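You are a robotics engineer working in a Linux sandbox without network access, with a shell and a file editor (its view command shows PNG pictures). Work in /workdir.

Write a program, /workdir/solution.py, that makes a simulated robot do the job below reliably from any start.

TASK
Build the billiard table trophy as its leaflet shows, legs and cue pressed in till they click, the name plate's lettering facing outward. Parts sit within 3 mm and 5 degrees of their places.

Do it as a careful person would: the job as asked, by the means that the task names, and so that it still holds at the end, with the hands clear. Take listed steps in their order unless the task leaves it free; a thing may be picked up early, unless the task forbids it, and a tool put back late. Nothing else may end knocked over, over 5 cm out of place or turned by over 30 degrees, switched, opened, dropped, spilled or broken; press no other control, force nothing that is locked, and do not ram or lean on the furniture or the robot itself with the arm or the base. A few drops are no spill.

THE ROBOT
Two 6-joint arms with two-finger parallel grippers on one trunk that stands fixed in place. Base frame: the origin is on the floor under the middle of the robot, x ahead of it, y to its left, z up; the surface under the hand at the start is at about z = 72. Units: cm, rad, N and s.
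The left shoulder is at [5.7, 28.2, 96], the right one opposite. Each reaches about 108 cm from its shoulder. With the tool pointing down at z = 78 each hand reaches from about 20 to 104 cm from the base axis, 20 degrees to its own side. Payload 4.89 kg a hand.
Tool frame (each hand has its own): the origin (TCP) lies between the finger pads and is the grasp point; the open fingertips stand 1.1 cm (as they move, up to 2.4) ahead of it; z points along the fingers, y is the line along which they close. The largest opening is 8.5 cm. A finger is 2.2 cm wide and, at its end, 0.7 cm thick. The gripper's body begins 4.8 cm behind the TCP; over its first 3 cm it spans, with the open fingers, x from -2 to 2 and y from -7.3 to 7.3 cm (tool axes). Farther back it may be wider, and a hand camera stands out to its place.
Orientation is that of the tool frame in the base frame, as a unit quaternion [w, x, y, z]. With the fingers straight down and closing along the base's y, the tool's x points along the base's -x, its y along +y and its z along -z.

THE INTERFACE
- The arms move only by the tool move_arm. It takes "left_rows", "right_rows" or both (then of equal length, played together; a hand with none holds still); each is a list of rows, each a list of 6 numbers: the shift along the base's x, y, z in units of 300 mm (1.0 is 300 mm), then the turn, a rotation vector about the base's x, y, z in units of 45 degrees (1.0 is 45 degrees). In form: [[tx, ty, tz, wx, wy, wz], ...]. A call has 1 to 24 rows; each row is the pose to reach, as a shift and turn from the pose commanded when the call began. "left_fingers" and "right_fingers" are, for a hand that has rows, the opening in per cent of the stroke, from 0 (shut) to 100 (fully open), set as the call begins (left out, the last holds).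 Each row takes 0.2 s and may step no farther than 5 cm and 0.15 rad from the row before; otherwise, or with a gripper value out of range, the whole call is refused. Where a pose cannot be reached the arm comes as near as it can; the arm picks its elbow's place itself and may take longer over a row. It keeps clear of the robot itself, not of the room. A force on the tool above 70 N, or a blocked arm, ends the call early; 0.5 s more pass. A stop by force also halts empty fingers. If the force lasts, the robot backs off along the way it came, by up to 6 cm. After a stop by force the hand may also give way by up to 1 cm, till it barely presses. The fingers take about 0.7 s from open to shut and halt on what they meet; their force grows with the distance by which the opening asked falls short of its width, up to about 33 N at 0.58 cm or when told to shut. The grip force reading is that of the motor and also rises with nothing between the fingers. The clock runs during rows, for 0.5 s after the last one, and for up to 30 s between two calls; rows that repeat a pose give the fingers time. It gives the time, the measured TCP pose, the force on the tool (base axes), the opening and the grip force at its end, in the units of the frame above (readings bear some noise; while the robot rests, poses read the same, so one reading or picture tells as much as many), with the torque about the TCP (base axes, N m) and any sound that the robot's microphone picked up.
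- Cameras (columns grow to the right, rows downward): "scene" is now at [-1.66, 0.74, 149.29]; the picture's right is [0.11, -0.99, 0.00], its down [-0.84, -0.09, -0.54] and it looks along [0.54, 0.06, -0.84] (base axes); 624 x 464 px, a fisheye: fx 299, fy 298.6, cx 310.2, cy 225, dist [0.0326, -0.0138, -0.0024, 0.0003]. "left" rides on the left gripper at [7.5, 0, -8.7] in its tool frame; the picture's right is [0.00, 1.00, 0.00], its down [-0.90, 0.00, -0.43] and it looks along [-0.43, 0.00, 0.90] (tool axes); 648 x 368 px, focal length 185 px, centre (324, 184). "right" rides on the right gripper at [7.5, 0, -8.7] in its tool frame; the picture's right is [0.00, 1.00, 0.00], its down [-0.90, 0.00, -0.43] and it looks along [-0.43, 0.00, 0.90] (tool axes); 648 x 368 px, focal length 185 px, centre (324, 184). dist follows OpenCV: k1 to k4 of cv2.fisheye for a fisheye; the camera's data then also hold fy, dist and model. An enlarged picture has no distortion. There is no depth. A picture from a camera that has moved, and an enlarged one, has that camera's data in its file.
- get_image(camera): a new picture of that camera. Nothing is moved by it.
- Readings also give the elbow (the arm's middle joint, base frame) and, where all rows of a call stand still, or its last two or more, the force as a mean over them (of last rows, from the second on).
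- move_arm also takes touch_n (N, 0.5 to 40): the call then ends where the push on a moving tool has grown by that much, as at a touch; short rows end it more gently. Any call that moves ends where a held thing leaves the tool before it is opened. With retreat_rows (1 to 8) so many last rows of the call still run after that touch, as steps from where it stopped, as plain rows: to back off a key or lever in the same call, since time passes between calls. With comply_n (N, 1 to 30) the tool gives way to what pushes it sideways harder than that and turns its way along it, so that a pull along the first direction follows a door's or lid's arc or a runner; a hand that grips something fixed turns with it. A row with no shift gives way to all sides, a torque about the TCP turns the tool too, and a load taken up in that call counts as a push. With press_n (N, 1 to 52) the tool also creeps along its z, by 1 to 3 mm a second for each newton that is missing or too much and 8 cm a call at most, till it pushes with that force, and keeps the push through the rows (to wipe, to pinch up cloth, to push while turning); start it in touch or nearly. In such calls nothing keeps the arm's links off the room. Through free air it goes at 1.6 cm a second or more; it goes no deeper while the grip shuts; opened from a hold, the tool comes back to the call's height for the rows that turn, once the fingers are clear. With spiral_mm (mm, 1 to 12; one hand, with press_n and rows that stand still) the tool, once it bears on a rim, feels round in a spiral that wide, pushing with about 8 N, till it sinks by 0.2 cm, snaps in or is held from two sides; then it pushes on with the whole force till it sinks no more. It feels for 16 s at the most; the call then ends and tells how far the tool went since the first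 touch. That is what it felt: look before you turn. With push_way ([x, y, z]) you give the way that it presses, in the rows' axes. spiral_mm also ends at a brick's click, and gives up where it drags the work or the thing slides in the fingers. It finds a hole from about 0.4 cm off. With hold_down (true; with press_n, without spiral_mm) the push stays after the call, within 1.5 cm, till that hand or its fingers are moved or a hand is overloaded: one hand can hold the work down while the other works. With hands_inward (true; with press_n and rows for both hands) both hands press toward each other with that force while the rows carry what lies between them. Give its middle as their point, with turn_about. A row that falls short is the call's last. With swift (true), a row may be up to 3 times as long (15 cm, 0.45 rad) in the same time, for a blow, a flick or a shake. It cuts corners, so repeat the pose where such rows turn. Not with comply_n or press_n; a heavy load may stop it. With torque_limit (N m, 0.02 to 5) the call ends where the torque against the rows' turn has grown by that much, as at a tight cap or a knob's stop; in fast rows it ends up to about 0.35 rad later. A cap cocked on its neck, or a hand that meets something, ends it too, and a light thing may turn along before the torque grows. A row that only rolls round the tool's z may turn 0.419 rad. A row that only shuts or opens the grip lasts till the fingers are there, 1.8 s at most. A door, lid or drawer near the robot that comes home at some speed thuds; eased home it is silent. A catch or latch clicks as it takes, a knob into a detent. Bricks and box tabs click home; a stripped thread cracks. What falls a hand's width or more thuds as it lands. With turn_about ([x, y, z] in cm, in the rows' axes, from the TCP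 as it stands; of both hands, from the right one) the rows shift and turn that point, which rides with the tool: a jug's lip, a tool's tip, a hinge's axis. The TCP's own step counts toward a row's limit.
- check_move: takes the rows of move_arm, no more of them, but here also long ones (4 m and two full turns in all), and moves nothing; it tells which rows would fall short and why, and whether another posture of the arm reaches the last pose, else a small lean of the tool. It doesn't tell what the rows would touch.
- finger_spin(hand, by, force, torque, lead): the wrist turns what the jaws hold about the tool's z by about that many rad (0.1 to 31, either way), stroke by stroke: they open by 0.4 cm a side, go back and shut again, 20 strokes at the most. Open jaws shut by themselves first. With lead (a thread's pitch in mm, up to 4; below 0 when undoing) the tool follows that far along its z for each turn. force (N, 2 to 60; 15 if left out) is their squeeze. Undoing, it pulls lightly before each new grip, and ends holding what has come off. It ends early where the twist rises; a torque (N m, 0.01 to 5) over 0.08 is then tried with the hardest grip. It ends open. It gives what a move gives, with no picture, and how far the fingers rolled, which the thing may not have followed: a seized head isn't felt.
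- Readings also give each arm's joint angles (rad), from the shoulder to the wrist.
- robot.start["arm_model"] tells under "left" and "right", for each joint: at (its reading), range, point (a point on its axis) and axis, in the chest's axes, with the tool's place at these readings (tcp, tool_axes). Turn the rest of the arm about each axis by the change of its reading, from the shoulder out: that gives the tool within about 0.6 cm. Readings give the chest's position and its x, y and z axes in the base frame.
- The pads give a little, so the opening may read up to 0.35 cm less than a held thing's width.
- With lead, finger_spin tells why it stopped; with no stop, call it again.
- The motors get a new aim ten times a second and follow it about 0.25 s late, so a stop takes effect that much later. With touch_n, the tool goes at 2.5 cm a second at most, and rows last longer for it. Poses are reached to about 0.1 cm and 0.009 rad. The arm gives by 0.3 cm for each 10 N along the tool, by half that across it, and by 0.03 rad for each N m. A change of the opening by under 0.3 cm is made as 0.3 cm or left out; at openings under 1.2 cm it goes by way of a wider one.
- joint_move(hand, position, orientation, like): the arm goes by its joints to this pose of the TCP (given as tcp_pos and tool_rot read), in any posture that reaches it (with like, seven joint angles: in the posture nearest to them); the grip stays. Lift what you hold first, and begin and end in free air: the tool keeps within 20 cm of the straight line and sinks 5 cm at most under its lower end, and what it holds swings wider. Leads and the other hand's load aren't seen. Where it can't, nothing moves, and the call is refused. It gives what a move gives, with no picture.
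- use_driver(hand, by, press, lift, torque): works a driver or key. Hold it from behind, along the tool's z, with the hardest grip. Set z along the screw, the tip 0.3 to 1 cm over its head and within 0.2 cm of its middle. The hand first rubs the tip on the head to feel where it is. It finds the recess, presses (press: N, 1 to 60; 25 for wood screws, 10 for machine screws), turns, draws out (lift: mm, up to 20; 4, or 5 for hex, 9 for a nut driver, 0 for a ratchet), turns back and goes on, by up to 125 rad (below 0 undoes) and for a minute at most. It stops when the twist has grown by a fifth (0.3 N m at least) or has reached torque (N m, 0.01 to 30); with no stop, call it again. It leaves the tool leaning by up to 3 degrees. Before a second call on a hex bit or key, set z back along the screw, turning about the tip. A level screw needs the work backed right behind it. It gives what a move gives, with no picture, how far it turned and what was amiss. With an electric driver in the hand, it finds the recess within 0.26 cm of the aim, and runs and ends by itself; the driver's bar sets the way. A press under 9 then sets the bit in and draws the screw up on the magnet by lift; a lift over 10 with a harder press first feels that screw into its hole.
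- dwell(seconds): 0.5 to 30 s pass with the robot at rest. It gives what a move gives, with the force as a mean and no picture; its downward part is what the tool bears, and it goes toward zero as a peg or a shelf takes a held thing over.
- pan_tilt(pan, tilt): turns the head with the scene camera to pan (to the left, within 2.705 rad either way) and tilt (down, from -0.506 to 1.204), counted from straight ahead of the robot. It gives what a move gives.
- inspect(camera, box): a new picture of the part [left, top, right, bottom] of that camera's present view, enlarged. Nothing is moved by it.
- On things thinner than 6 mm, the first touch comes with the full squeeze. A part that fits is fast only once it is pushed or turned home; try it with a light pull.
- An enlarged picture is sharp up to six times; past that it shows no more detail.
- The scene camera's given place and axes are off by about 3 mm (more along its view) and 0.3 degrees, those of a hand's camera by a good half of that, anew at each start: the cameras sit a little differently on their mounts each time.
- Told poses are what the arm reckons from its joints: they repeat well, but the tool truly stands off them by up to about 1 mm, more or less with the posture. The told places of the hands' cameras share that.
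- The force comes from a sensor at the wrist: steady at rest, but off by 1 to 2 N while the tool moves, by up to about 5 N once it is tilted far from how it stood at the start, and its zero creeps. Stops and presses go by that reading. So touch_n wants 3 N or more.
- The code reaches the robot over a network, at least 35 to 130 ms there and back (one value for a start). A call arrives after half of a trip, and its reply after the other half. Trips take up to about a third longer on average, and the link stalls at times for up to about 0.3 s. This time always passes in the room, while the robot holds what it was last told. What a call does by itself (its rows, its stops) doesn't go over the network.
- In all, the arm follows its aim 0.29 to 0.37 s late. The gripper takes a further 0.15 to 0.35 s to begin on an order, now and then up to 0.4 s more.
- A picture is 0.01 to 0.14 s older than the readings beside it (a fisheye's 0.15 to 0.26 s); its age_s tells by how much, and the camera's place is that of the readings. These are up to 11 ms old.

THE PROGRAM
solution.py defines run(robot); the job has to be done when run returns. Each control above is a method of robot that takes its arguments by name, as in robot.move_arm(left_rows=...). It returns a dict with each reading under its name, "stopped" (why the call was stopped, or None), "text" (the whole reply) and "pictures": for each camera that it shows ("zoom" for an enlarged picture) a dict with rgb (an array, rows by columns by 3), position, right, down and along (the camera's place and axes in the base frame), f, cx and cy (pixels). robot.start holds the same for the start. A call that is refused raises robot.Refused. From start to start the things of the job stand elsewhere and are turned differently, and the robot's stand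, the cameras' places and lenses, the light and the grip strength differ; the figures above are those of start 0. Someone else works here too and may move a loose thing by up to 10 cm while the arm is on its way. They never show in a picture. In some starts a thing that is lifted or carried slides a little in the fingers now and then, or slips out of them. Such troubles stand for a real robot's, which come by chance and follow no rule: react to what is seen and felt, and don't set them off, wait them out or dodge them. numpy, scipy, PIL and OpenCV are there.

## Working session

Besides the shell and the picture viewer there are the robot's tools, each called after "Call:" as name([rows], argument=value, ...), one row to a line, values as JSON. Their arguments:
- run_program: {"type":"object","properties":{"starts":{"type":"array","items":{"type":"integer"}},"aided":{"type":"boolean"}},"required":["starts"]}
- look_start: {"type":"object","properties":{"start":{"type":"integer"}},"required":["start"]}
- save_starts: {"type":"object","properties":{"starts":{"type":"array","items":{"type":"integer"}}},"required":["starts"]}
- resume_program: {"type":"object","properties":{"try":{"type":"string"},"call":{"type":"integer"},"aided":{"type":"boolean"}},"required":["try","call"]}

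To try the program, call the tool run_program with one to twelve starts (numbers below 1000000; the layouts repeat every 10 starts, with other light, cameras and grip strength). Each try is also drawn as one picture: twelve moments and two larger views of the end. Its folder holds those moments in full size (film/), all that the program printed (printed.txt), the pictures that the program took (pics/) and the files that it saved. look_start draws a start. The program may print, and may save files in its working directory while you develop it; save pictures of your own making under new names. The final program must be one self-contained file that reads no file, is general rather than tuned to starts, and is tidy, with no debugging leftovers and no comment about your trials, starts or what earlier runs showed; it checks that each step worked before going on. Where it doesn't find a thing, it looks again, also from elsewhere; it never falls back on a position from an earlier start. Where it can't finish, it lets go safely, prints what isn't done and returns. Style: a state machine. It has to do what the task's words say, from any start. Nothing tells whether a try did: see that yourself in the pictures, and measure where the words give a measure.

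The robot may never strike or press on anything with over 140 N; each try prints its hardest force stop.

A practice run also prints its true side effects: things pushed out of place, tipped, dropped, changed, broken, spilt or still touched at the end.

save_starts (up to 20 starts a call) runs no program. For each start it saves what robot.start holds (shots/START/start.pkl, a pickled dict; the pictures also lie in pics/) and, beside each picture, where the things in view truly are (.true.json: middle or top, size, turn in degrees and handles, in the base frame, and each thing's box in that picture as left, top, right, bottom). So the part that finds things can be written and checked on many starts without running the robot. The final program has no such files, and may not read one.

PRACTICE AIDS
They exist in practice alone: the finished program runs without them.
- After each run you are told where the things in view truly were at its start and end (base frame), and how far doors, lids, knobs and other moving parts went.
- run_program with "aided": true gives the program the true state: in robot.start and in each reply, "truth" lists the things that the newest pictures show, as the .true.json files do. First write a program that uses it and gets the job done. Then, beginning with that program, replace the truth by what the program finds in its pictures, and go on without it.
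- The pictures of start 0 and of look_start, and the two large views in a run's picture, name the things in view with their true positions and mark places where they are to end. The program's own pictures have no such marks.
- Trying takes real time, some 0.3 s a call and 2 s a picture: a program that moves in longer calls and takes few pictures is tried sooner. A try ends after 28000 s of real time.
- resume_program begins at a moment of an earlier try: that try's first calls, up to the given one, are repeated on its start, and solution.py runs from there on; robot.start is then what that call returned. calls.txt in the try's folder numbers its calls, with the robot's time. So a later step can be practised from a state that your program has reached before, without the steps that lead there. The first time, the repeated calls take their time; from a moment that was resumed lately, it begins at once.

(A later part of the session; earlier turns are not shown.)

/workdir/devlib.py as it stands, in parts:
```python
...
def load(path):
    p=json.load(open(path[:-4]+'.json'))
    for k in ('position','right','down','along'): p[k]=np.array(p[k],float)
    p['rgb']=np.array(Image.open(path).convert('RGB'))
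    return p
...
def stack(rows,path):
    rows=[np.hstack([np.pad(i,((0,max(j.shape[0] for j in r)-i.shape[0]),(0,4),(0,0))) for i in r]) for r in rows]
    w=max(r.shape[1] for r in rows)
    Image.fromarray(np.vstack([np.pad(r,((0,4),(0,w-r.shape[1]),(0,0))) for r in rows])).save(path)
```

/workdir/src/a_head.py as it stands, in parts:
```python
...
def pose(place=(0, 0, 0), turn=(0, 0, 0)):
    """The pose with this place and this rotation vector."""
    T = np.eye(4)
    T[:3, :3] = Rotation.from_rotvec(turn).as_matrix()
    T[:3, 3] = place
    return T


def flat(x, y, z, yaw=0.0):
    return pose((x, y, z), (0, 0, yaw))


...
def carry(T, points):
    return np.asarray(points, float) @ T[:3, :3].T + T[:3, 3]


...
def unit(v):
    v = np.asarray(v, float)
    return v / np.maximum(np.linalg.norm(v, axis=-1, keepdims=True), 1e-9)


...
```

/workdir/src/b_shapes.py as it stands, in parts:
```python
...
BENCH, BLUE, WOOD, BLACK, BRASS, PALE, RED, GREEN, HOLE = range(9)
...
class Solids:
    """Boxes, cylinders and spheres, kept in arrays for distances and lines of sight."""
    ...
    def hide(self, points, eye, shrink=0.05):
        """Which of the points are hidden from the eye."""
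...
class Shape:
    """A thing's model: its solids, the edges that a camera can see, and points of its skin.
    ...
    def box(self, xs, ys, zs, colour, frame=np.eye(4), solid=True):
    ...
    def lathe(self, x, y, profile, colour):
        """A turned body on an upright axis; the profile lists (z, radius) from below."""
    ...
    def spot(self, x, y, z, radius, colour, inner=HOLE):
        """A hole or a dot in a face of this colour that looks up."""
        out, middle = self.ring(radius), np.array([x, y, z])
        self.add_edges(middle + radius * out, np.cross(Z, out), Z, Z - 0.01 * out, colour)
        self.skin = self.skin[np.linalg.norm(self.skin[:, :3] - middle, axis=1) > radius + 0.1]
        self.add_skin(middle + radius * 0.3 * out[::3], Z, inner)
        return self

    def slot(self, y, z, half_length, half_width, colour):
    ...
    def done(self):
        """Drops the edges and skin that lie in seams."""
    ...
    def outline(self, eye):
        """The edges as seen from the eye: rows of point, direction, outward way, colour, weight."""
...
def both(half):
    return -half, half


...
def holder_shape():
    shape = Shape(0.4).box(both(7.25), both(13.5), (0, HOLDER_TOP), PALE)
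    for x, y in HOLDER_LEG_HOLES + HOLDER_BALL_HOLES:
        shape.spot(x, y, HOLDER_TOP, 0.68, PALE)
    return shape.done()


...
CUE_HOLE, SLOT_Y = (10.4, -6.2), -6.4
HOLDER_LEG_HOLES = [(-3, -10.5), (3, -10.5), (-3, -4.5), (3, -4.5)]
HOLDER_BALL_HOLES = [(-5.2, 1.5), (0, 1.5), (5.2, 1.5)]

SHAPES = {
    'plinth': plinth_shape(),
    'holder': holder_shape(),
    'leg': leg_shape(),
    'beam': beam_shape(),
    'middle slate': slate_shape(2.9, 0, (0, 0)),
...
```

View /workdir/v/a.png

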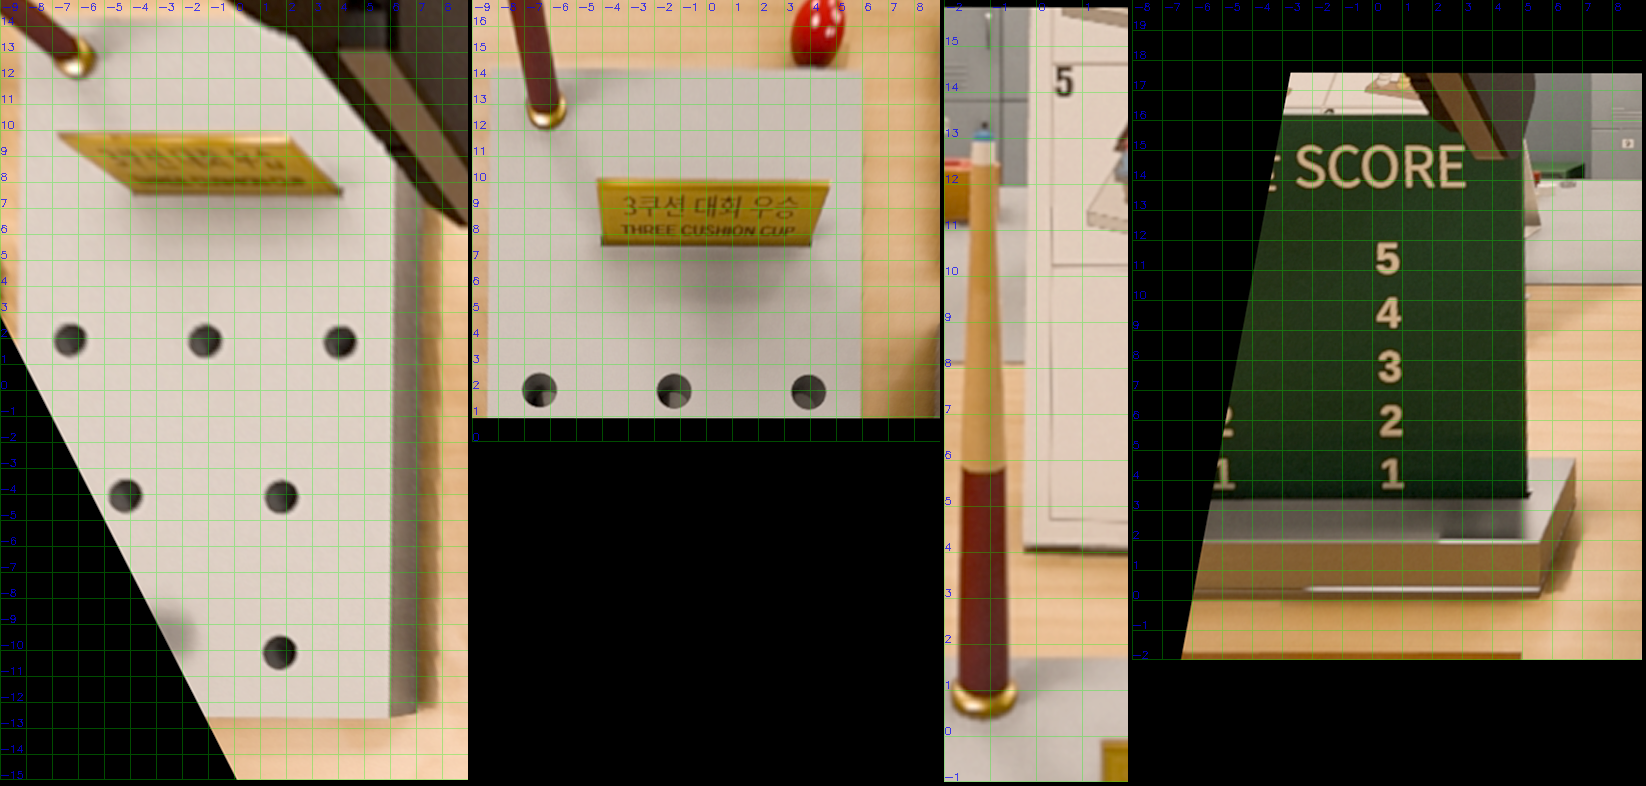

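```bash
cd /workdir; python3 - <<'EOF'
s=open('src/b_shapes.py').read()
s=s.replace("box(both(7.25), both(13.5)","box(both(7.2), both(13.5)").replace("HOLDER_TOP, 0.68, PALE","HOLDER_TOP, 0.65, PALE")
s=s.replace("[(-3, -10.5), (3, -10.5), (-3, -4.5), (3, -4.5)]","[(-3, -11), (3, -11), (-3, -5), (3, -5)]").replace("[(-5.2, 1.5), (0, 1.5), (5.2, 1.5)]","[(-5.2, 1), (0, 1), (5.2, 1)]")
open('src/b_shapes.py','w').write(s)
EOF
cat > src/c_vision.py <<'EOF'
# ---------------------------------------------------------------------------- pictures

class View:
    """A pinhole picture and the pose of its camera (x right, y down, z along the view)."""

    def __init__(self, picture, correction=np.eye(4)):
        axes = np.column_stack([picture[name] for name in ('right', 'down', 'along')])
        self.told = pose(picture['position'], Rotation.from_matrix(axes).as_rotvec())
        self.camera = self.told @ correction
        self.focal = picture['f']
        self.centre = np.array([picture['cx'], picture['cy']]) - 0.5
        self.image = cv2.GaussianBlur(picture['rgb'].astype(np.float32), (0, 0), 0.8)
        self.size = np.array(self.image.shape[1::-1])
        self.blockers = Solids()
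        self.colours = None

    @property
    def eye(self):
        return self.camera[:3, 3]

    def project(self, points):
        q = (points - self.eye) @ self.camera[:3, :3]
        return self.centre + self.focal * q[..., :2] / np.maximum(q[..., 2:], 0.5)

    def shows(self, pixels, margin=3):
        return np.all((pixels > margin) & (pixels < self.size - 1 - margin), axis=-1)

    def on_level(self, pixel, z):
        ray = self.camera[:3, :3] @ np.append((np.asarray(pixel) - self.centre) / self.focal, 1)
        return self.eye + ray * (z - self.eye[2]) / ray[2]

    def sample(self, image, pixels):
        pixels = pixels.astype(np.float32)
        return cv2.remap(image, pixels[..., 0], pixels[..., 1], cv2.INTER_LINEAR, borderMode=cv2.BORDER_REPLICATE)


@dataclass
class Fit:
    """A model's fitted pose, the share of its edges found there, and the pose's uncertainty."""
    pose: np.ndarray
    quality: float = 0.0
    seen: float = 0.0
    error: np.ndarray = field(default_factory=lambda: np.full(6, np.inf))
    marks: list = field(default_factory=list)


class EdgeSearch:
    """The edges of a model at one pose, and how sharply the pictures change across each of them."""
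    STEP = 0.5

    def __init__(self, shape, T, views, blockers, frame, reach):
        parts = [self.gather(shape, T, view, blockers, frame) for view in views]
        self.views, self.parts = views, parts
        self.rates = np.vstack([p['rates'] for p in parts])
        self.weight = np.concatenate([p['weight'] for p in parts])
        self.whole = max(p['whole'] for p in parts)
        self.count = len(self.weight)
        if self.count:
            self.spread = np.linalg.norm(self.rates * reach, axis=1)
            half = int(np.clip(2.5 * np.percentile(self.spread, 90) + 5, 6, 90) / self.STEP)
            self.offsets = np.arange(-half, half + 1) * self.STEP
            self.strength = np.vstack([self.profiles(v, p) for v, p in zip(views, parts) if len(p['weight'])])

    @staticmethod
    def gather(shape, T, view, blockers, frame):
        eye = carry(inv(T), view.eye)
        rows = shape.outline(eye)
        if not shape.radius:
            rows = rows[~shape.solids.hide(rows[:, :3] + 0.12 * unit(eye - rows[:, :3]), eye)]
        whole = rows[:, 10].sum()
        points = carry(T, rows[:, :3])
        keep = view.shows(view.project(points), 5)
        beside = points + 0.1 * unit(rows[:, 6:9]) @ T[:3, :3].T
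        keep[keep] = ~(blockers + view.blockers).hide(beside[keep] + 0.05 * unit(view.eye - points[keep]), view.eye, 0)
        rows, points = rows[keep], points[keep]
        pixels = view.project(points)
        along, outward = (view.project(points + 0.01 * rows[:, k:k + 3] @ T[:3, :3].T) - pixels for k in (3, 6))
        normal = unit(along)[:, ::-1] * [1, -1]
        normal *= np.where(dot(normal, outward) < 0, -1, 1)[:, None]
        pull = np.column_stack([dot(normal, view.project(points + 0.01 * axis) - pixels) * 100 for axis in np.eye(3)])
        rates = np.hstack([pull @ frame[:3, :3], np.cross(points - frame[:3, 3], pull) @ frame[:3, :3]])
        return dict(points=points, pixels=pixels, normal=normal, rates=rates, colour=rows[:, 9].astype(int),
                    weight=rows[:, 10], whole=whole)

    def profiles(self, view, part):
        normal = part['normal'][:, None]
        line = part['pixels'][:, None] + self.offsets[None, :, None] * normal
        across = normal[..., ::-1] * [1, -1]
        colours = sum(view.sample(view.image, line + k * across) for k in (-1.5, 0, 1.5)) / 3
        change = np.zeros(line.shape[:2])
        change[:, 2:-2] = np.linalg.norm(colours[:, 4:] - colours[:, :-4], axis=2)
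        change = change / (change + 18) * view.shows(line, 1)
        if view.colours is not None:
            inner = np.clip(np.rint(line - 2.5 * normal).astype(int), 0, view.size - 1)
            outer = np.clip(np.rint(line + 2.5 * normal).astype(int), 0, view.size - 1)
            colour = part['colour'][:, None]
            likeness = view.colours[inner[..., 1], inner[..., 0], colour] - view.colours[outer[..., 1], outer[..., 0], colour]
            self.likeness = likeness
        return change

    def scores(self, steps, slack):
        """How well each of these changes of the pose puts the model's edges on those of the pictures."""
        width = max(1, int(round(slack / self.STEP)))
        table = cv2.blur(maximum_filter1d(self.strength, width + 1, axis=1), (width | 1, 1))
        index = np.rint(steps @ self.rates.T / self.STEP).astype(int) + len(self.offsets) // 2
        return table[np.arange(self.count), np.clip(index, 0, len(self.offsets) - 1)] @ self.weight

    def best_step(self, reach, rng):
        """A search by chance over the changes of pose, narrowed round the best ones."""
        centres, width = np.zeros((1, 6)), 1.0
        spread = np.median(self.spread)
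        while True:
            count = 2500 if width == 1 else 800
            steps = np.vstack([centres, centres[rng.integers(len(centres), size=count)]
                               + rng.normal(size=(count, 6)) * reach * width])
            score = self.scores(steps, 0.35 * width * spread) / self.weight.sum()
            score -= 0.004 * np.sum((steps / reach) ** 2, axis=1)
            centres = steps[np.argsort(-score)[:12]]
            if width * spread < 1.5:
                return centres[0]
            width *= 0.45

    def nearest(self, step, window):
        """For each edge, the offset and strength of the best mark near where this step puts it."""
        s, rows = self.strength, np.arange(self.count)
        peak = np.zeros(s.shape, bool)
        peak[:, 1:-1] = (s[:, 1:-1] >= s[:, :-2]) & (s[:, 1:-1] > s[:, 2:])
        merit = peak * s * np.exp(-0.5 * ((self.offsets - (self.rates @ step)[:, None]) / window) ** 2)
        k = np.clip(merit.argmax(1), 1, s.shape[1] - 2)
        left, middle, right = s[rows, k - 1], s[rows, k], s[rows, k + 1]
        fine = np.clip((left - right) / np.minimum(2 * (left - 2 * middle + right), -1e-9), -0.5, 0.5)
        return self.offsets[k] + fine * self.STEP, middle * (merit.max(1) > 0)


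def fit_shape(shape, guess, views, sigma, blockers=Solids(), frame=None, rounds=3):
    """Fits a model to the pictures, starting from a guess.

    sigma tells how far off the guess may be, along and about the axes of frame.
    """
    if frame is None:
        frame = pose(carry(guess, shape.middle))
    sigma = np.maximum(sigma, 1e-5)
    rng = np.random.default_rng(0)
    total = np.zeros(6)

    def moved(change):
        return frame @ pose(change[:3], change[3:]) @ inv(frame) @ guess

    for turn in range(rounds):
        reach = sigma * (1, 0.25, 0.0)[min(turn, 2)] + 1e-6
        edges = EdgeSearch(shape, moved(total), views, blockers, frame @ pose(total[:3]), reach)
        if edges.count < 8:
            return Fit(guess)
        step = edges.best_step(reach, rng) if turn < 2 else np.zeros(6)
        for window in (3.0, 2.0, 1.5, 1.2):
            offsets, strength = edges.nearest(step, window)
            for _ in range(2):
                miss = offsets - edges.rates @ step
                weight = edges.weight * np.clip(strength / 0.6, 0, 1) ** 2 / (1 + (2 * miss / window) ** 2) ** 2
                trust = weight / (0.5 ** 2 * max(1, weight.sum() / 60))
                normal = (edges.rates.T * trust) @ edges.rates + np.diag(sigma ** -2)
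                step = np.linalg.solve(normal, edges.rates.T @ (trust * offsets) - total / sigma ** 2)
        total += step
    found = np.clip((strength - 0.2) / 0.25, 0, 1) * np.exp(-0.5 * (miss / 1.3) ** 2)
    marks, first = [], 0
    for part in edges.parts:
        rows = slice(first, first + len(part['weight']))
        marks.append((carry(inv(moved(total - step)), part['points']), part['pixels'] + offsets[rows, None] * part['normal'],
                      part['normal'], weight[rows]))
        first = rows.stop
    seen = min(1.0, edges.weight.sum() / edges.whole)
    return Fit(moved(total), found @ edges.weight / edges.weight.sum(), seen, np.sqrt(np.diag(np.linalg.inv(normal))), marks)


EOF
cat >> devlib.py <<'EOF'
def core(*names):
    import types,sys
    m=types.ModuleType('core'); sys.modules['core']=m
    src=''.join(open(f).read() for f in sorted(glob.glob('/workdir/src/*.py')))
    open('/tmp/core_all.py','w').write(src)
    exec(compile(src,'/tmp/core_all.py','exec'),m.__dict__)
    return m
def overlay(C,view,items,scale=2,crop=None,gamma=0.7):
    """items: list of (shape, pose[, blockers])"""
    im=(255*(np.clip(view.image,0,255)/255.)**gamma).astype(np.uint8)
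    im=cv2.resize(im,None,fx=scale,fy=scale,interpolation=cv2.INTER_CUBIC); allp=[]
    for it in items:
        p=C.EdgeSearch.gather(it[0],it[1],view,it[2] if len(it)>2 else C.Solids(),np.eye(4))
        for (u,v),w in zip(p['pixels'],p['weight']):
            cv2.circle(im,(int(round(((u+.5)*scale-.5)*8)),int(round(((v+.5)*scale-.5)*8))),8,(0,255,0) if w>.5 else (255,0,255),-1,cv2.LINE_AA,3)
        allp.append(p['pixels'])
    if crop is not None and len(np.vstack(allp)):
        P=np.vstack(allp)*scale; l,t=np.maximum(P.min(0)-crop,0).astype(int); r,b=(P.max(0)+crop).astype(int); im=im[t:b,l:r]
    return im
def pstr(C,T): return '(%.2f %.2f %.2f | %s)'%(*T[:3,3],' '.join('%.2f'%a for a in C.Rotation.from_matrix(T[:3,:3]).as_euler('xyz',degrees=True)))
EOF
cat > t1.py <<'EOF'
from devlib import *; import time
C=core(); deg=np.radians
V=lambda n: C.View(load(f'runs/006_start9/pics/{n:03d}_zoom.png'))
sig=np.array([.3,.3,.2,deg(.3),deg(.3),deg(1.5)])
ims=[]
for name,g,ns in [('plinth',(78.7,5.4,72,-92),(20,23,25)),('end slate',(58.4,3.1,72,-134),(30,33)),('beam',(63,-17,72,-148),(46,48,52,54)),('long rail',(78.7,-21.4,72,88),(58,61,63)),('short rail',(97.4,-22.2,72,-68),(66,68))]:
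  for n in ns:
    v=V(n); t=time.time()
    f=C.fit_shape(C.SHAPES[name],C.flat(*g[:3],deg(g[3])),[v],sig)
    print(name,n,pstr(C,f.pose),'q%.2f s%.2f'%(f.quality,f.seen),np.round(f.error[:3],3),np.round(np.degrees(f.error[3:]),2),'%.2fs'%(time.time()-t))
    if n in (20,30,54,63,66): ims.append(overlay(C,v,[(C.SHAPES[name],f.pose)],2,20))
vs=[V(14),V(17)]
f=C.fit_shape(C.SHAPES['leg'],C.flat(71.6,31.4,72.6),vs,sig);print(pstr(C,f.pose),f.quality)
L=[overlay(C,v,[(C.SHAPES['leg'],f.pose)],3,20) for v in vs]
stack([ims[:2],ims[2:4],[ims[4]]+L],'v/a.png')
EOF
python3 t1.py
```

```text
plinth 20 (78.67 5.31 71.97 | 0.06 0.12 -91.62) q0.94 s1.00 [0.007 0.014 0.014] [0.15 0.12 0.05] 0.04s
plinth 23 (78.66 5.38 71.93 | 0.02 0.19 -91.62) q0.98 s0.99 [0.008 0.008 0.014] [0.11 0.17 0.05] 0.04s
plinth 25 (78.71 5.41 71.93 | 0.06 -0.03 -91.59) q0.95 s1.00 [0.007 0.013 0.014] [0.13 0.13 0.05] 0.03s
end slate 30 (58.34 3.04 71.80 | 0.19 -0.26 -134.33) q0.98 s1.00 [0.006 0.004 0.017] [0.18 0.21 0.07] 0.02s
end slate 33 (58.25 3.02 71.80 | 0.29 0.22 -134.24) q0.96 s1.00 [0.004 0.007 0.017] [0.21 0.18 0.07] 0.02s
beam 46 (63.04 -16.99 71.86 | -0.03 0.06 -148.66) q0.95 s1.00 [0.012 0.008 0.038] [0.25 0.23 0.05] 0.02s
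beam 48 (62.96 -16.99 71.91 | 0.11 0.01 -148.49) q0.94 s1.00 [0.016 0.013 0.024] [0.24 0.24 0.12] 0.03s
beam 52 (63.00 -17.07 71.93 | -0.09 0.02 -148.53) q0.94 s1.00 [0.017 0.012 0.024] [0.24 0.24 0.12] 0.03s
beam 54 (63.03 -17.19 72.01 | 0.01 0.10 -148.38) q0.81 s1.00 [0.017 0.017 0.013] [0.23 0.18 0.24] 0.03s
long rail 58 (78.73 -21.39 71.71 | -0.26 0.06 87.77) q0.87 s1.00 [0.006 0.012 0.021] [0.21 0.28 0.06] 0.05s
long rail 61 (78.65 -21.33 71.72 | 0.20 -0.23 87.68) q0.89 s1.00 [0.01  0.013 0.036] [0.23 0.27 0.08] 0.04s
long rail 63 (78.89 -21.41 71.78 | 0.43 0.06 87.58) q0.77 s1.00 [0.018 0.014 0.016] [0.17 0.25 0.19] 0.05s
short rail 66 (97.53 -22.21 71.64 | 0.12 -0.03 -68.19) q0.88 s1.00 [0.013 0.008 0.025] [0.24 0.26 0.14] 0.03s
short rail 68 (97.50 -22.14 71.58 | 0.09 0.04 -68.14) q0.89 s1.00 [0.011 0.009 0.025] [0.24 0.26 0.13] 0.03s
(71.57 31.34 72.53 | -0.14 0.30 0.00) 0.7300742274000653
```

View /workdir/v/a.png

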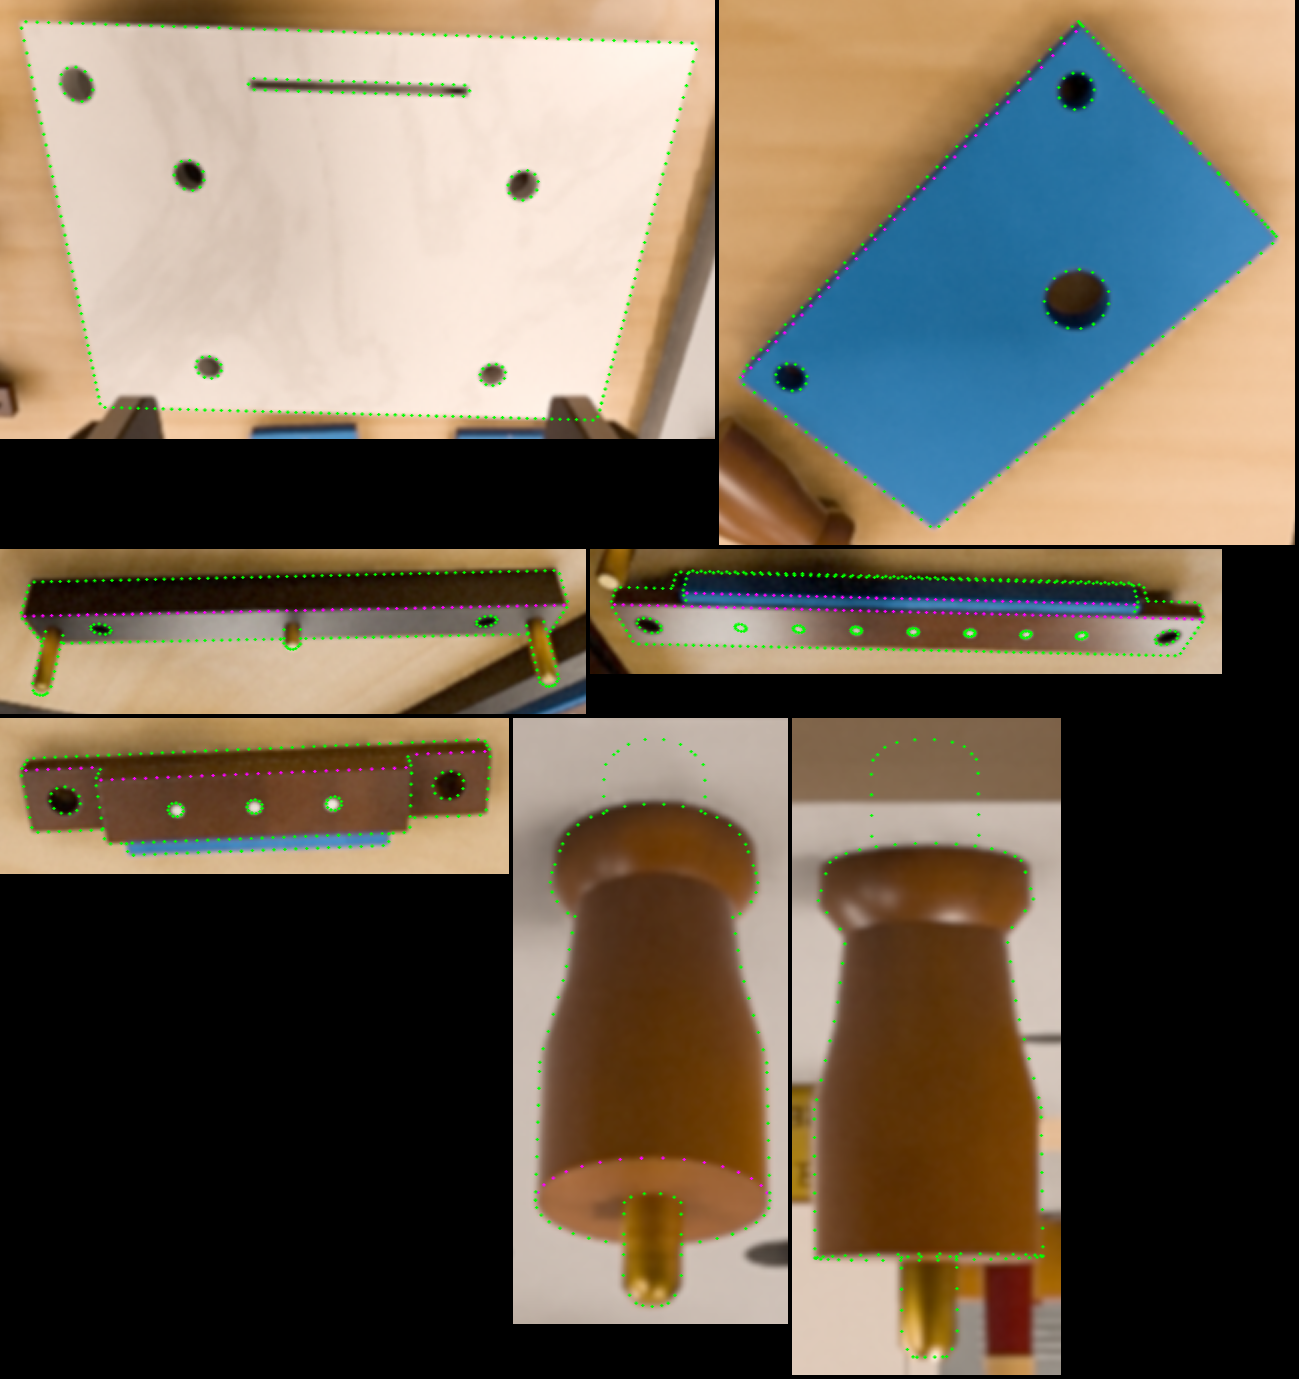

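```bash
cd /workdir; python3 - <<'EOF'
s=open('src/c_vision.py').read()
a=s.index("        change = np.zeros(line.shape[:2])"); b=s.index("    def scores(")
s=s[:a]+'''        change, lean = np.zeros((2,) + line.shape[:2])
        change[:, 2:-2] = np.linalg.norm(colours[:, 4:] - colours[:, :-4], axis=2)
        light = colours.sum(2) + 15
        lean[:, 4:-4] = (light[:, :-8] - light[:, 8:]) / (light[:, :-8] + light[:, 8:])
        return change / (change + 18) * view.shows(line, 1), lean

'''+s[b:]
s=s.replace("""            self.strength = np.vstack([self.profiles(v, p) for v, p in zip(views, parts) if len(p['weight'])])
""","""            profiles = [self.profiles(view, part) for view, part in zip(views, parts) if len(part['weight'])]
            self.strength, self.lean = np.concatenate(profiles, axis=1)
""")
s=s.replace("return self.offsets[k] + fine * self.STEP, middle * (merit.max(1) > 0)","return self.offsets[k] + fine * self.STEP - self.BIAS * self.lean[rows, k], middle * (merit.max(1) > 0)")
s=s.replace("    STEP = 0.5\n","    STEP = 0.5\n    BIAS = 0.0          # px by which blur moves the sharpest edge toward its dark side\n")
s=s.replace("        self.colours = None\n","")
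open('src/c_vision.py','w').write(s)
EOF
cat > t2.py <<'EOF'
from devlib import *; import time
C=core(); deg=np.radians
V=lambda n: C.View(load(f'runs/006_start9/pics/{n:03d}_zoom.png'))
sig=np.array([.3,.3,.4,deg(.5),deg(.5),deg(1.5)])
for b in (0,0.5,1.0,1.5,2):
 C.EdgeSearch.BIAS=b; out=[]
 for name,g,ns in [('plinth',(78.7,5.4,72,-92),(20,23,25)),('end slate',(58.4,3.1,72,-134),(30,33)),('beam',(63,-17,72,-148),(46,48,52,54)),('long rail',(78.7,-21.4,72,88),(58,61,63)),('short rail',(97.4,-22.2,72,-68),(66,68))]:
  F=[C.fit_shape(C.SHAPES[name],C.flat(*g[:3],deg(g[3])),[V(n)],sig) for n in ns]
  out.append('%s z%.2f q%.3f'%(name[:5],np.mean([f.pose[2,3] for f in F]),np.mean([f.quality for f in F])))
 print(b,out)
EOF
python3 t2.py
cat > shapefit.py <<'EOF'
from devlib import *
from scipy.optimize import least_squares
from scipy.spatial import cKDTree
def shapefit(C,build,params,cases,sig,iters=3,psig=0.15):
    """cases: list of [views, pose, blockers]; every case has its own pose"""
    names=list(params); x0=np.array([params[n] for n in names],float); x=x0.copy()
    for it in range(iters):
        sh=build(**dict(zip(names,x))); data=[]; q=[]
        for c in cases:
            f=C.fit_shape(sh,c[1],c[0],sig,c[2] if len(c)>2 else C.Solids()); data.append((c,f)); q.append(f.quality)
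        def res(sh,c,f,T):
            out=[]
            for v,(P,px,n,w) in zip(c[0],f.marks):
                g=C.EdgeSearch.gather(sh,T,v,c[2] if len(c)>2 else C.Solids(),np.eye(4))
                Q=C.carry(C.inv(T),g['points'])
                j=cKDTree(np.hstack([Q,g['normal']*.4])).query(np.hstack([P,n*.4]))[1]
                out.append(C.dot(px-g['pixels'][j],g['normal'][j])*np.sqrt(w))
            return np.concatenate(out)
        H=np.diag(np.full(len(x),psig**-2)); gv=-(x-x0)/psig**2
        shs=[(build(**dict(zip(names,x+0.01*e))),build(**dict(zip(names,x-0.01*e)))) for e in np.eye(len(x))]
        for c,f in data:
            r=res(sh,c,f,f.pose); fr=C.pose(C.carry(f.pose,sh.middle))
            Jx=np.array([np.clip(res(a,c,f,f.pose)-res(b,c,f,f.pose),-2,2)/0.02 for a,b in shs]).T
            Jp=np.array([(res(sh,c,f,fr@C.pose(e[:3]*1e-3,e[3:]*1e-3)@C.inv(fr)@f.pose)-r)/1e-3 for e in np.eye(6)]).T
            Jp=np.clip(Jp,-3000,3000)
            A=np.linalg.inv(Jp.T@Jp+np.diag(np.maximum(sig,1e-5)**-2.))
            H+=Jx.T@Jx-Jx.T@Jp@A@Jp.T@Jx; gv-=Jx.T@r-Jx.T@Jp@A@Jp.T@r
        x=x+np.linalg.solve(H,gv)
    sd=np.sqrt(np.diag(np.linalg.inv(H)))
    print('q %.3f'%np.mean(q),' '.join('%s=%.3f(%.0f)'%(n,v,1000*s) for n,v,s in zip(names,x,sd)))
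    print('  z',np.round([f.pose[2,3] for c,f in data],2))
    return dict(zip(names,x))
EOF
```

```text
0 ['plint z71.94 q0.960', 'end s z71.80 q0.968', 'beam z71.92 q0.910', 'long  z71.73 q0.852', 'short z71.57 q0.883']
0.5 ['plint z71.92 q0.970', 'end s z71.81 q0.973', 'beam z71.96 q0.891', 'long  z71.75 q0.833', 'short z71.65 q0.886']
1.0 ['plint z71.91 q0.966', 'end s z71.81 q0.963', 'beam z72.00 q0.861', 'long  z71.77 q0.808', 'short z71.70 q0.869']
1.5 ['plint z71.89 q0.948', 'end s z71.82 q0.945', 'beam z72.08 q0.801', 'long  z71.81 q0.774', 'short z71.76 q0.839']
2 ['plint z71.87 q0.920', 'end s z71.83 q0.925', 'beam z72.16 q0.736', 'long  z71.84 q0.736', 'short z71.81 q0.799']
```

```bash
cd /workdir; cat > t3.py <<'EOF'
from shapefit import *
C=core(); deg=np.radians; both=C.both; Shape=C.Shape; pin=C.pin
from core import BENCH, BLUE, WOOD, BLACK, BRASS, PALE, RED
V=lambda n: C.View(load(f'runs/006_start9/pics/{n:03d}_zoom.png'))
sig=np.array([.3,.3,.02,deg(.2),deg(.2),deg(1.5)])
K=lambda g,ns: [[[V(n)],C.flat(*g[:3],deg(g[3]))] for n in ns]
for b in (0.0,0.5):
    C.EdgeSearch.BIAS=b; print('BIAS',b)
    def plinth(a,b,hx,y1,y2,r,cx,cy,rc,sy,sl,sw):
        s=Shape(0.4).box(both(a),both(b),(0,2.6),PALE)
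        for x,y in [(hx,y1),(-hx,y1),(hx,y2),(-hx,y2)]: s.spot(x,y,2.6,r,PALE)
        return s.spot(cx,cy,2.6,rc,PALE).slot(sy,2.6,sl,sw,PALE).done()
    shapefit(C,plinth,dict(a=12,b=8.2,hx=6.6,y1=5.8,y2=-3,r=.59,cx=10.4,cy=-6.2,rc=.59,sy=-6.4,sl=4.07,sw=.19),K((78.7,5.4,71.93,-91.6),(20,23,25)),sig)
    def slate(a,b,px,py,r,bx,by,rb):
        return Shape().box(both(a),both(b),(0,.9),BLUE).spot(bx,by,.9,rb,BLUE).spot(px,py,.9,r,BLUE).spot(px,-py,.9,r,BLUE).done()
    shapefit(C,slate,dict(a=3,b=5.3,px=2.2,py=4.4,r=.35,bx=-1,by=-1.4,rb=.7),K((58.4,3.1,71.93,-134),(30,33)),sig)
    def beam(a,b,h,hx,r,px,pr,pt,ct):
        s=Shape().box(both(a),both(b),(0,h),BLACK)
        for k in (-1,1): s.spot(hx*k,0,h,r,BLACK).lathe(px*k,0,pin(pt,h,pr),BRASS)
        return s.lathe(0,0,pin(ct,h,pr),BRASS).done()
    shapefit(C,beam,dict(a=9,b=.9,h=1.4,hx=6.6,r=.34,px=8.2,pr=.28,pt=3.8,ct=2.25),K((63,-17,71.93,-148.5),(46,48,52,54))+K((74.3,-20,71.93,-90),(58,63)),sig)
    def rail(lo,up,w,cu,cw,c0,c1,hx,r,d,rd,h,m,n):
        s=Shape(0.25).box(both(lo),both(w),(0,m),WOOD).box(both(up),both(w),(m,h),WOOD).box(both(cu),(w,w+cw),(c0,c1),BLUE)
        for x in both(hx): s.spot(x,0,h if up>lo else m,r,WOOD)
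        for x in range(-n,n+1): s.spot(x*d,0,h,rd,WOOD,PALE)
        return s.done()
    shapefit(C,lambda **k: rail(n=3,**k),dict(lo=7.35,up=9,w=.9,cu=6.8,cw=.4,c0=.35,c1=1.25,hx=8.2,r=.35,d=1.8,rd=.17,h=1.4,m=.7),K((78.7,-21.4,71.93,87.7),(58,61,63))+K((86.6,-21.1,71.93,85),(58,61,63)),sig)
    shapefit(C,lambda **k: rail(n=1,**k),dict(lo=5.3,up=3.45,w=.8,cu=3,cw=.4,c0=.35,c1=1.25,hx=4.4,r=.35,d=1.76,rd=.17,h=1.4,m=.7),K((97.4,-22.2,71.93,-68),(66,68,61)),sig)
EOF
python3 t3.py
```

```text
BIAS 0.0
q 0.970 a=12.001(9) b=8.211(7) hx=6.593(12) y1=5.793(17) y2=-2.993(16) r=0.572(8) cx=10.392(28) cy=-6.189(26) rc=0.581(18) sy=-6.387(10) sl=4.024(34) sw=0.161(8)
  z [71.95 71.92 71.92]
q 0.977 a=2.970(5) b=5.287(8) px=2.195(11) py=4.398(11) r=0.345(7) bx=-1.005(14) by=-1.392(14) rb=0.688(7)
  z [71.9 71.9]
q 0.953 a=8.919(11) b=0.883(3) h=1.532(11) hx=6.563(11) r=0.331(7) px=8.159(10) pr=0.288(5) pt=3.798(17) ct=2.316(39)
  z [71.93 71.92 71.92 71.93 71.94 71.94]
q 0.897 lo=7.263(56) up=8.930(13) w=0.869(4) cu=6.799(13) cw=0.392(8) c0=0.326(22) c1=1.243(18) hx=8.152(14) r=0.342(8) d=1.792(3) rd=0.132(4) h=1.383(14) m=0.744(27)
  z [71.91 71.93 71.91 71.91 71.92 71.92]
q 0.959 lo=5.253(10) up=3.385(13) w=0.771(6) cu=2.966(18) cw=0.395(31) c0=0.350(150) c1=1.210(48) hx=4.383(12) r=0.338(7) d=1.703(13) rd=0.131(7) h=1.347(19) m=0.648(20)
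  z [71.92 71.91 71.92]
BIAS 0.5
q 0.972 a=11.997(9) b=8.203(7) hx=6.592(11) y1=5.792(16) y2=-2.994(16) r=0.595(8) cx=10.389(27) cy=-6.192(25) rc=0.600(18) sy=-6.390(10) sl=4.037(34) sw=0.181(8)
  z [71.94 71.92 71.92]
q 0.983 a=2.974(5) b=5.287(8) px=2.194(11) py=4.397(11) r=0.358(7) bx=-1.003(14) by=-1.391(14) rb=0.701(12)
  z [71.9 71.9]
q 0.955 a=8.917(11) b=0.889(4) h=1.556(11) hx=6.552(11) r=0.351(7) px=8.147(10) pr=0.295(4) pt=3.803(17) ct=2.320(39)
  z [71.93 71.92 71.93 71.94 71.94 71.94]
q 0.898 lo=7.249(40) up=8.928(13) w=0.875(4) cu=6.785(13) cw=0.388(8) c0=0.361(22) c1=1.268(18) hx=8.147(14) r=0.359(8) d=1.790(3) rd=0.117(4) h=1.397(14) m=0.738(27)
  z [71.91 71.93 71.91 71.91 71.92 71.92]
q 0.964 lo=5.252(10) up=3.375(12) w=0.773(6) cu=2.963(18) cw=0.391(31) c0=0.350(150) c1=1.242(48) hx=4.374(12) r=0.354(7) d=1.696(12) rd=0.115(7) h=1.381(18) m=0.684(19)
  z [71.92 71.91 71.92]
```

```bash
cd /workdir; sed -i 's/for b in (0.0,0.5)/for b in (0.5,)/; s/sig=np.array(\[.3,.3,.02/sig=np.array([.3,.3,.2/; s/def beam(a,b,h,hx,r,px,pr,pt,ct)/def beam(a,b,h,hx,r,pr,pt,ct,px=8.2)/; s/hx=6.6,r=.34,px=8.2,/hx=6.6,r=.34,/; s/rail(n=3,\*\*k)/rail(n=3,hx=8.2,**k)/; s/c1=1.25,hx=8.2,/c1=1.25,/; s/rail(n=1,\*\*k)/rail(n=1,hx=4.4,**k)/; s/c1=1.25,hx=4.4,/c1=1.25,/' t3.py; cat >> t3.py <<'EOF'
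    def leg(r0,z1,r1,z2,r2,z3,r3,z4,r4,r5,z5,r6,pr,rt,sh,ch,cr):
        s=Shape(0.2).lathe(0,0,[(0,rt-cr),(ch,rt),(1.2,rt)],WOOD).lathe(0,0,[(1.2,r0),(z1,r1),(z2,r2),(z3,r3),(z4,r4),(sh,r5)],WOOD)
        return s.lathe(0,0,pin(6.2,sh,pr),BRASS).done()
    hold=C.Solids(C.pose((71.6,31.4,72.85)),(5,5,.9),[0])
    lay=lambda x,y,a,z=73.07: C.flat(x,y,z,deg(a))@C.pose(turn=(0,deg(89),0))@C.pose((0,0,-3.1))
    cases=[[[V(14),V(17)],C.flat(71.6,31.35,72.55),hold]]
    for n in (5,7,10): cases.append([[V(n)],lay(56.3,32.7,172)])
    for n in (23,): cases.append([[V(n)],lay(66.7,14.5,-72)])
    for n in (30,33): cases.append([[V(n)],lay(63.4,-2.5,-138)])
    sg=np.array([.4,.4,.03,deg(1),deg(1),deg(6)])
    P=shapefit(C,leg,dict(r0=1,z1=1.55,r1=1.1,z2=1.9,r2=.82,z3=2.7,r3=.92,z4=3.7,r4=1.15,r5=1.15,z5=0,r6=0,pr=.29,rt=.56,sh=5.2,ch=.12,cr=.1),cases,sg)
    ims=[]
    for c in cases:
        f=C.fit_shape(leg(**P),c[1],c[0],sg,c[2] if len(c)>2 else C.Solids()); print(pstr(C,f.pose),f.quality)
        ims.append(overlay(C,c[0][0],[(leg(**P),f.pose)],2,20))
    stack([ims],'v/a.png')
EOF
python3 t3.py | tail -n +6
```

```text
q 0.957 a=8.972(11) b=0.894(3) h=1.569(12) hx=6.593(11) r=0.353(7) pr=0.297(4) pt=3.825(19) ct=2.330(39)
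  z [71.84 71.8  71.81 71.87 71.88 71.86]
q 0.901 lo=7.286(26) up=8.987(14) w=0.880(4) cu=6.831(14) cw=0.392(8) c0=0.375(23) c1=1.281(19) r=0.363(8) d=1.804(4) rd=0.118(4) h=1.412(15) m=0.745(27)
  z [71.77 71.81 71.81 71.74 71.77 71.8 ]
q 0.972 lo=5.286(13) up=3.393(12) w=0.778(5) cu=2.983(18) cw=0.398(31) c0=0.350(150) c1=1.247(49) r=0.356(7) d=1.705(11) rd=0.115(6) h=1.393(19) m=0.691(20)
  z [71.79 71.75 71.8 ]
q 0.496 r0=1.064(17) z1=1.560(39) r1=1.090(12) z2=1.919(45) r2=0.835(14) z3=2.705(110) r3=0.913(22) z4=3.625(53) r4=1.123(9) r5=1.137(8) z5=0.000(150) r6=0.000(150) pr=0.292(7) rt=0.581(11) sh=5.202(10) ch=0.158(47) cr=0.125(37)
  z [72.54 73.01 73.01 73.01 73.   73.01 72.99]
(71.56 31.34 72.54 | -0.10 0.19 0.01) 0.9152746262041787
(59.55 32.46 73.01 | -0.21 88.87 165.49) 0.034131336678978
(59.67 32.73 73.02 | -0.17 89.00 177.60) 0.0003600001421059799
(59.70 32.21 73.01 | -0.48 88.80 167.27) 0.053483451278707655
(65.39 17.36 72.99 | 0.03 88.95 -67.01) 0.8489414533345339
(65.65 -0.42 73.01 | -0.05 88.75 -138.41) 0.8417115486355712
(65.63 -0.42 72.99 | -0.03 88.80 -138.59) 0.78617360105862
```

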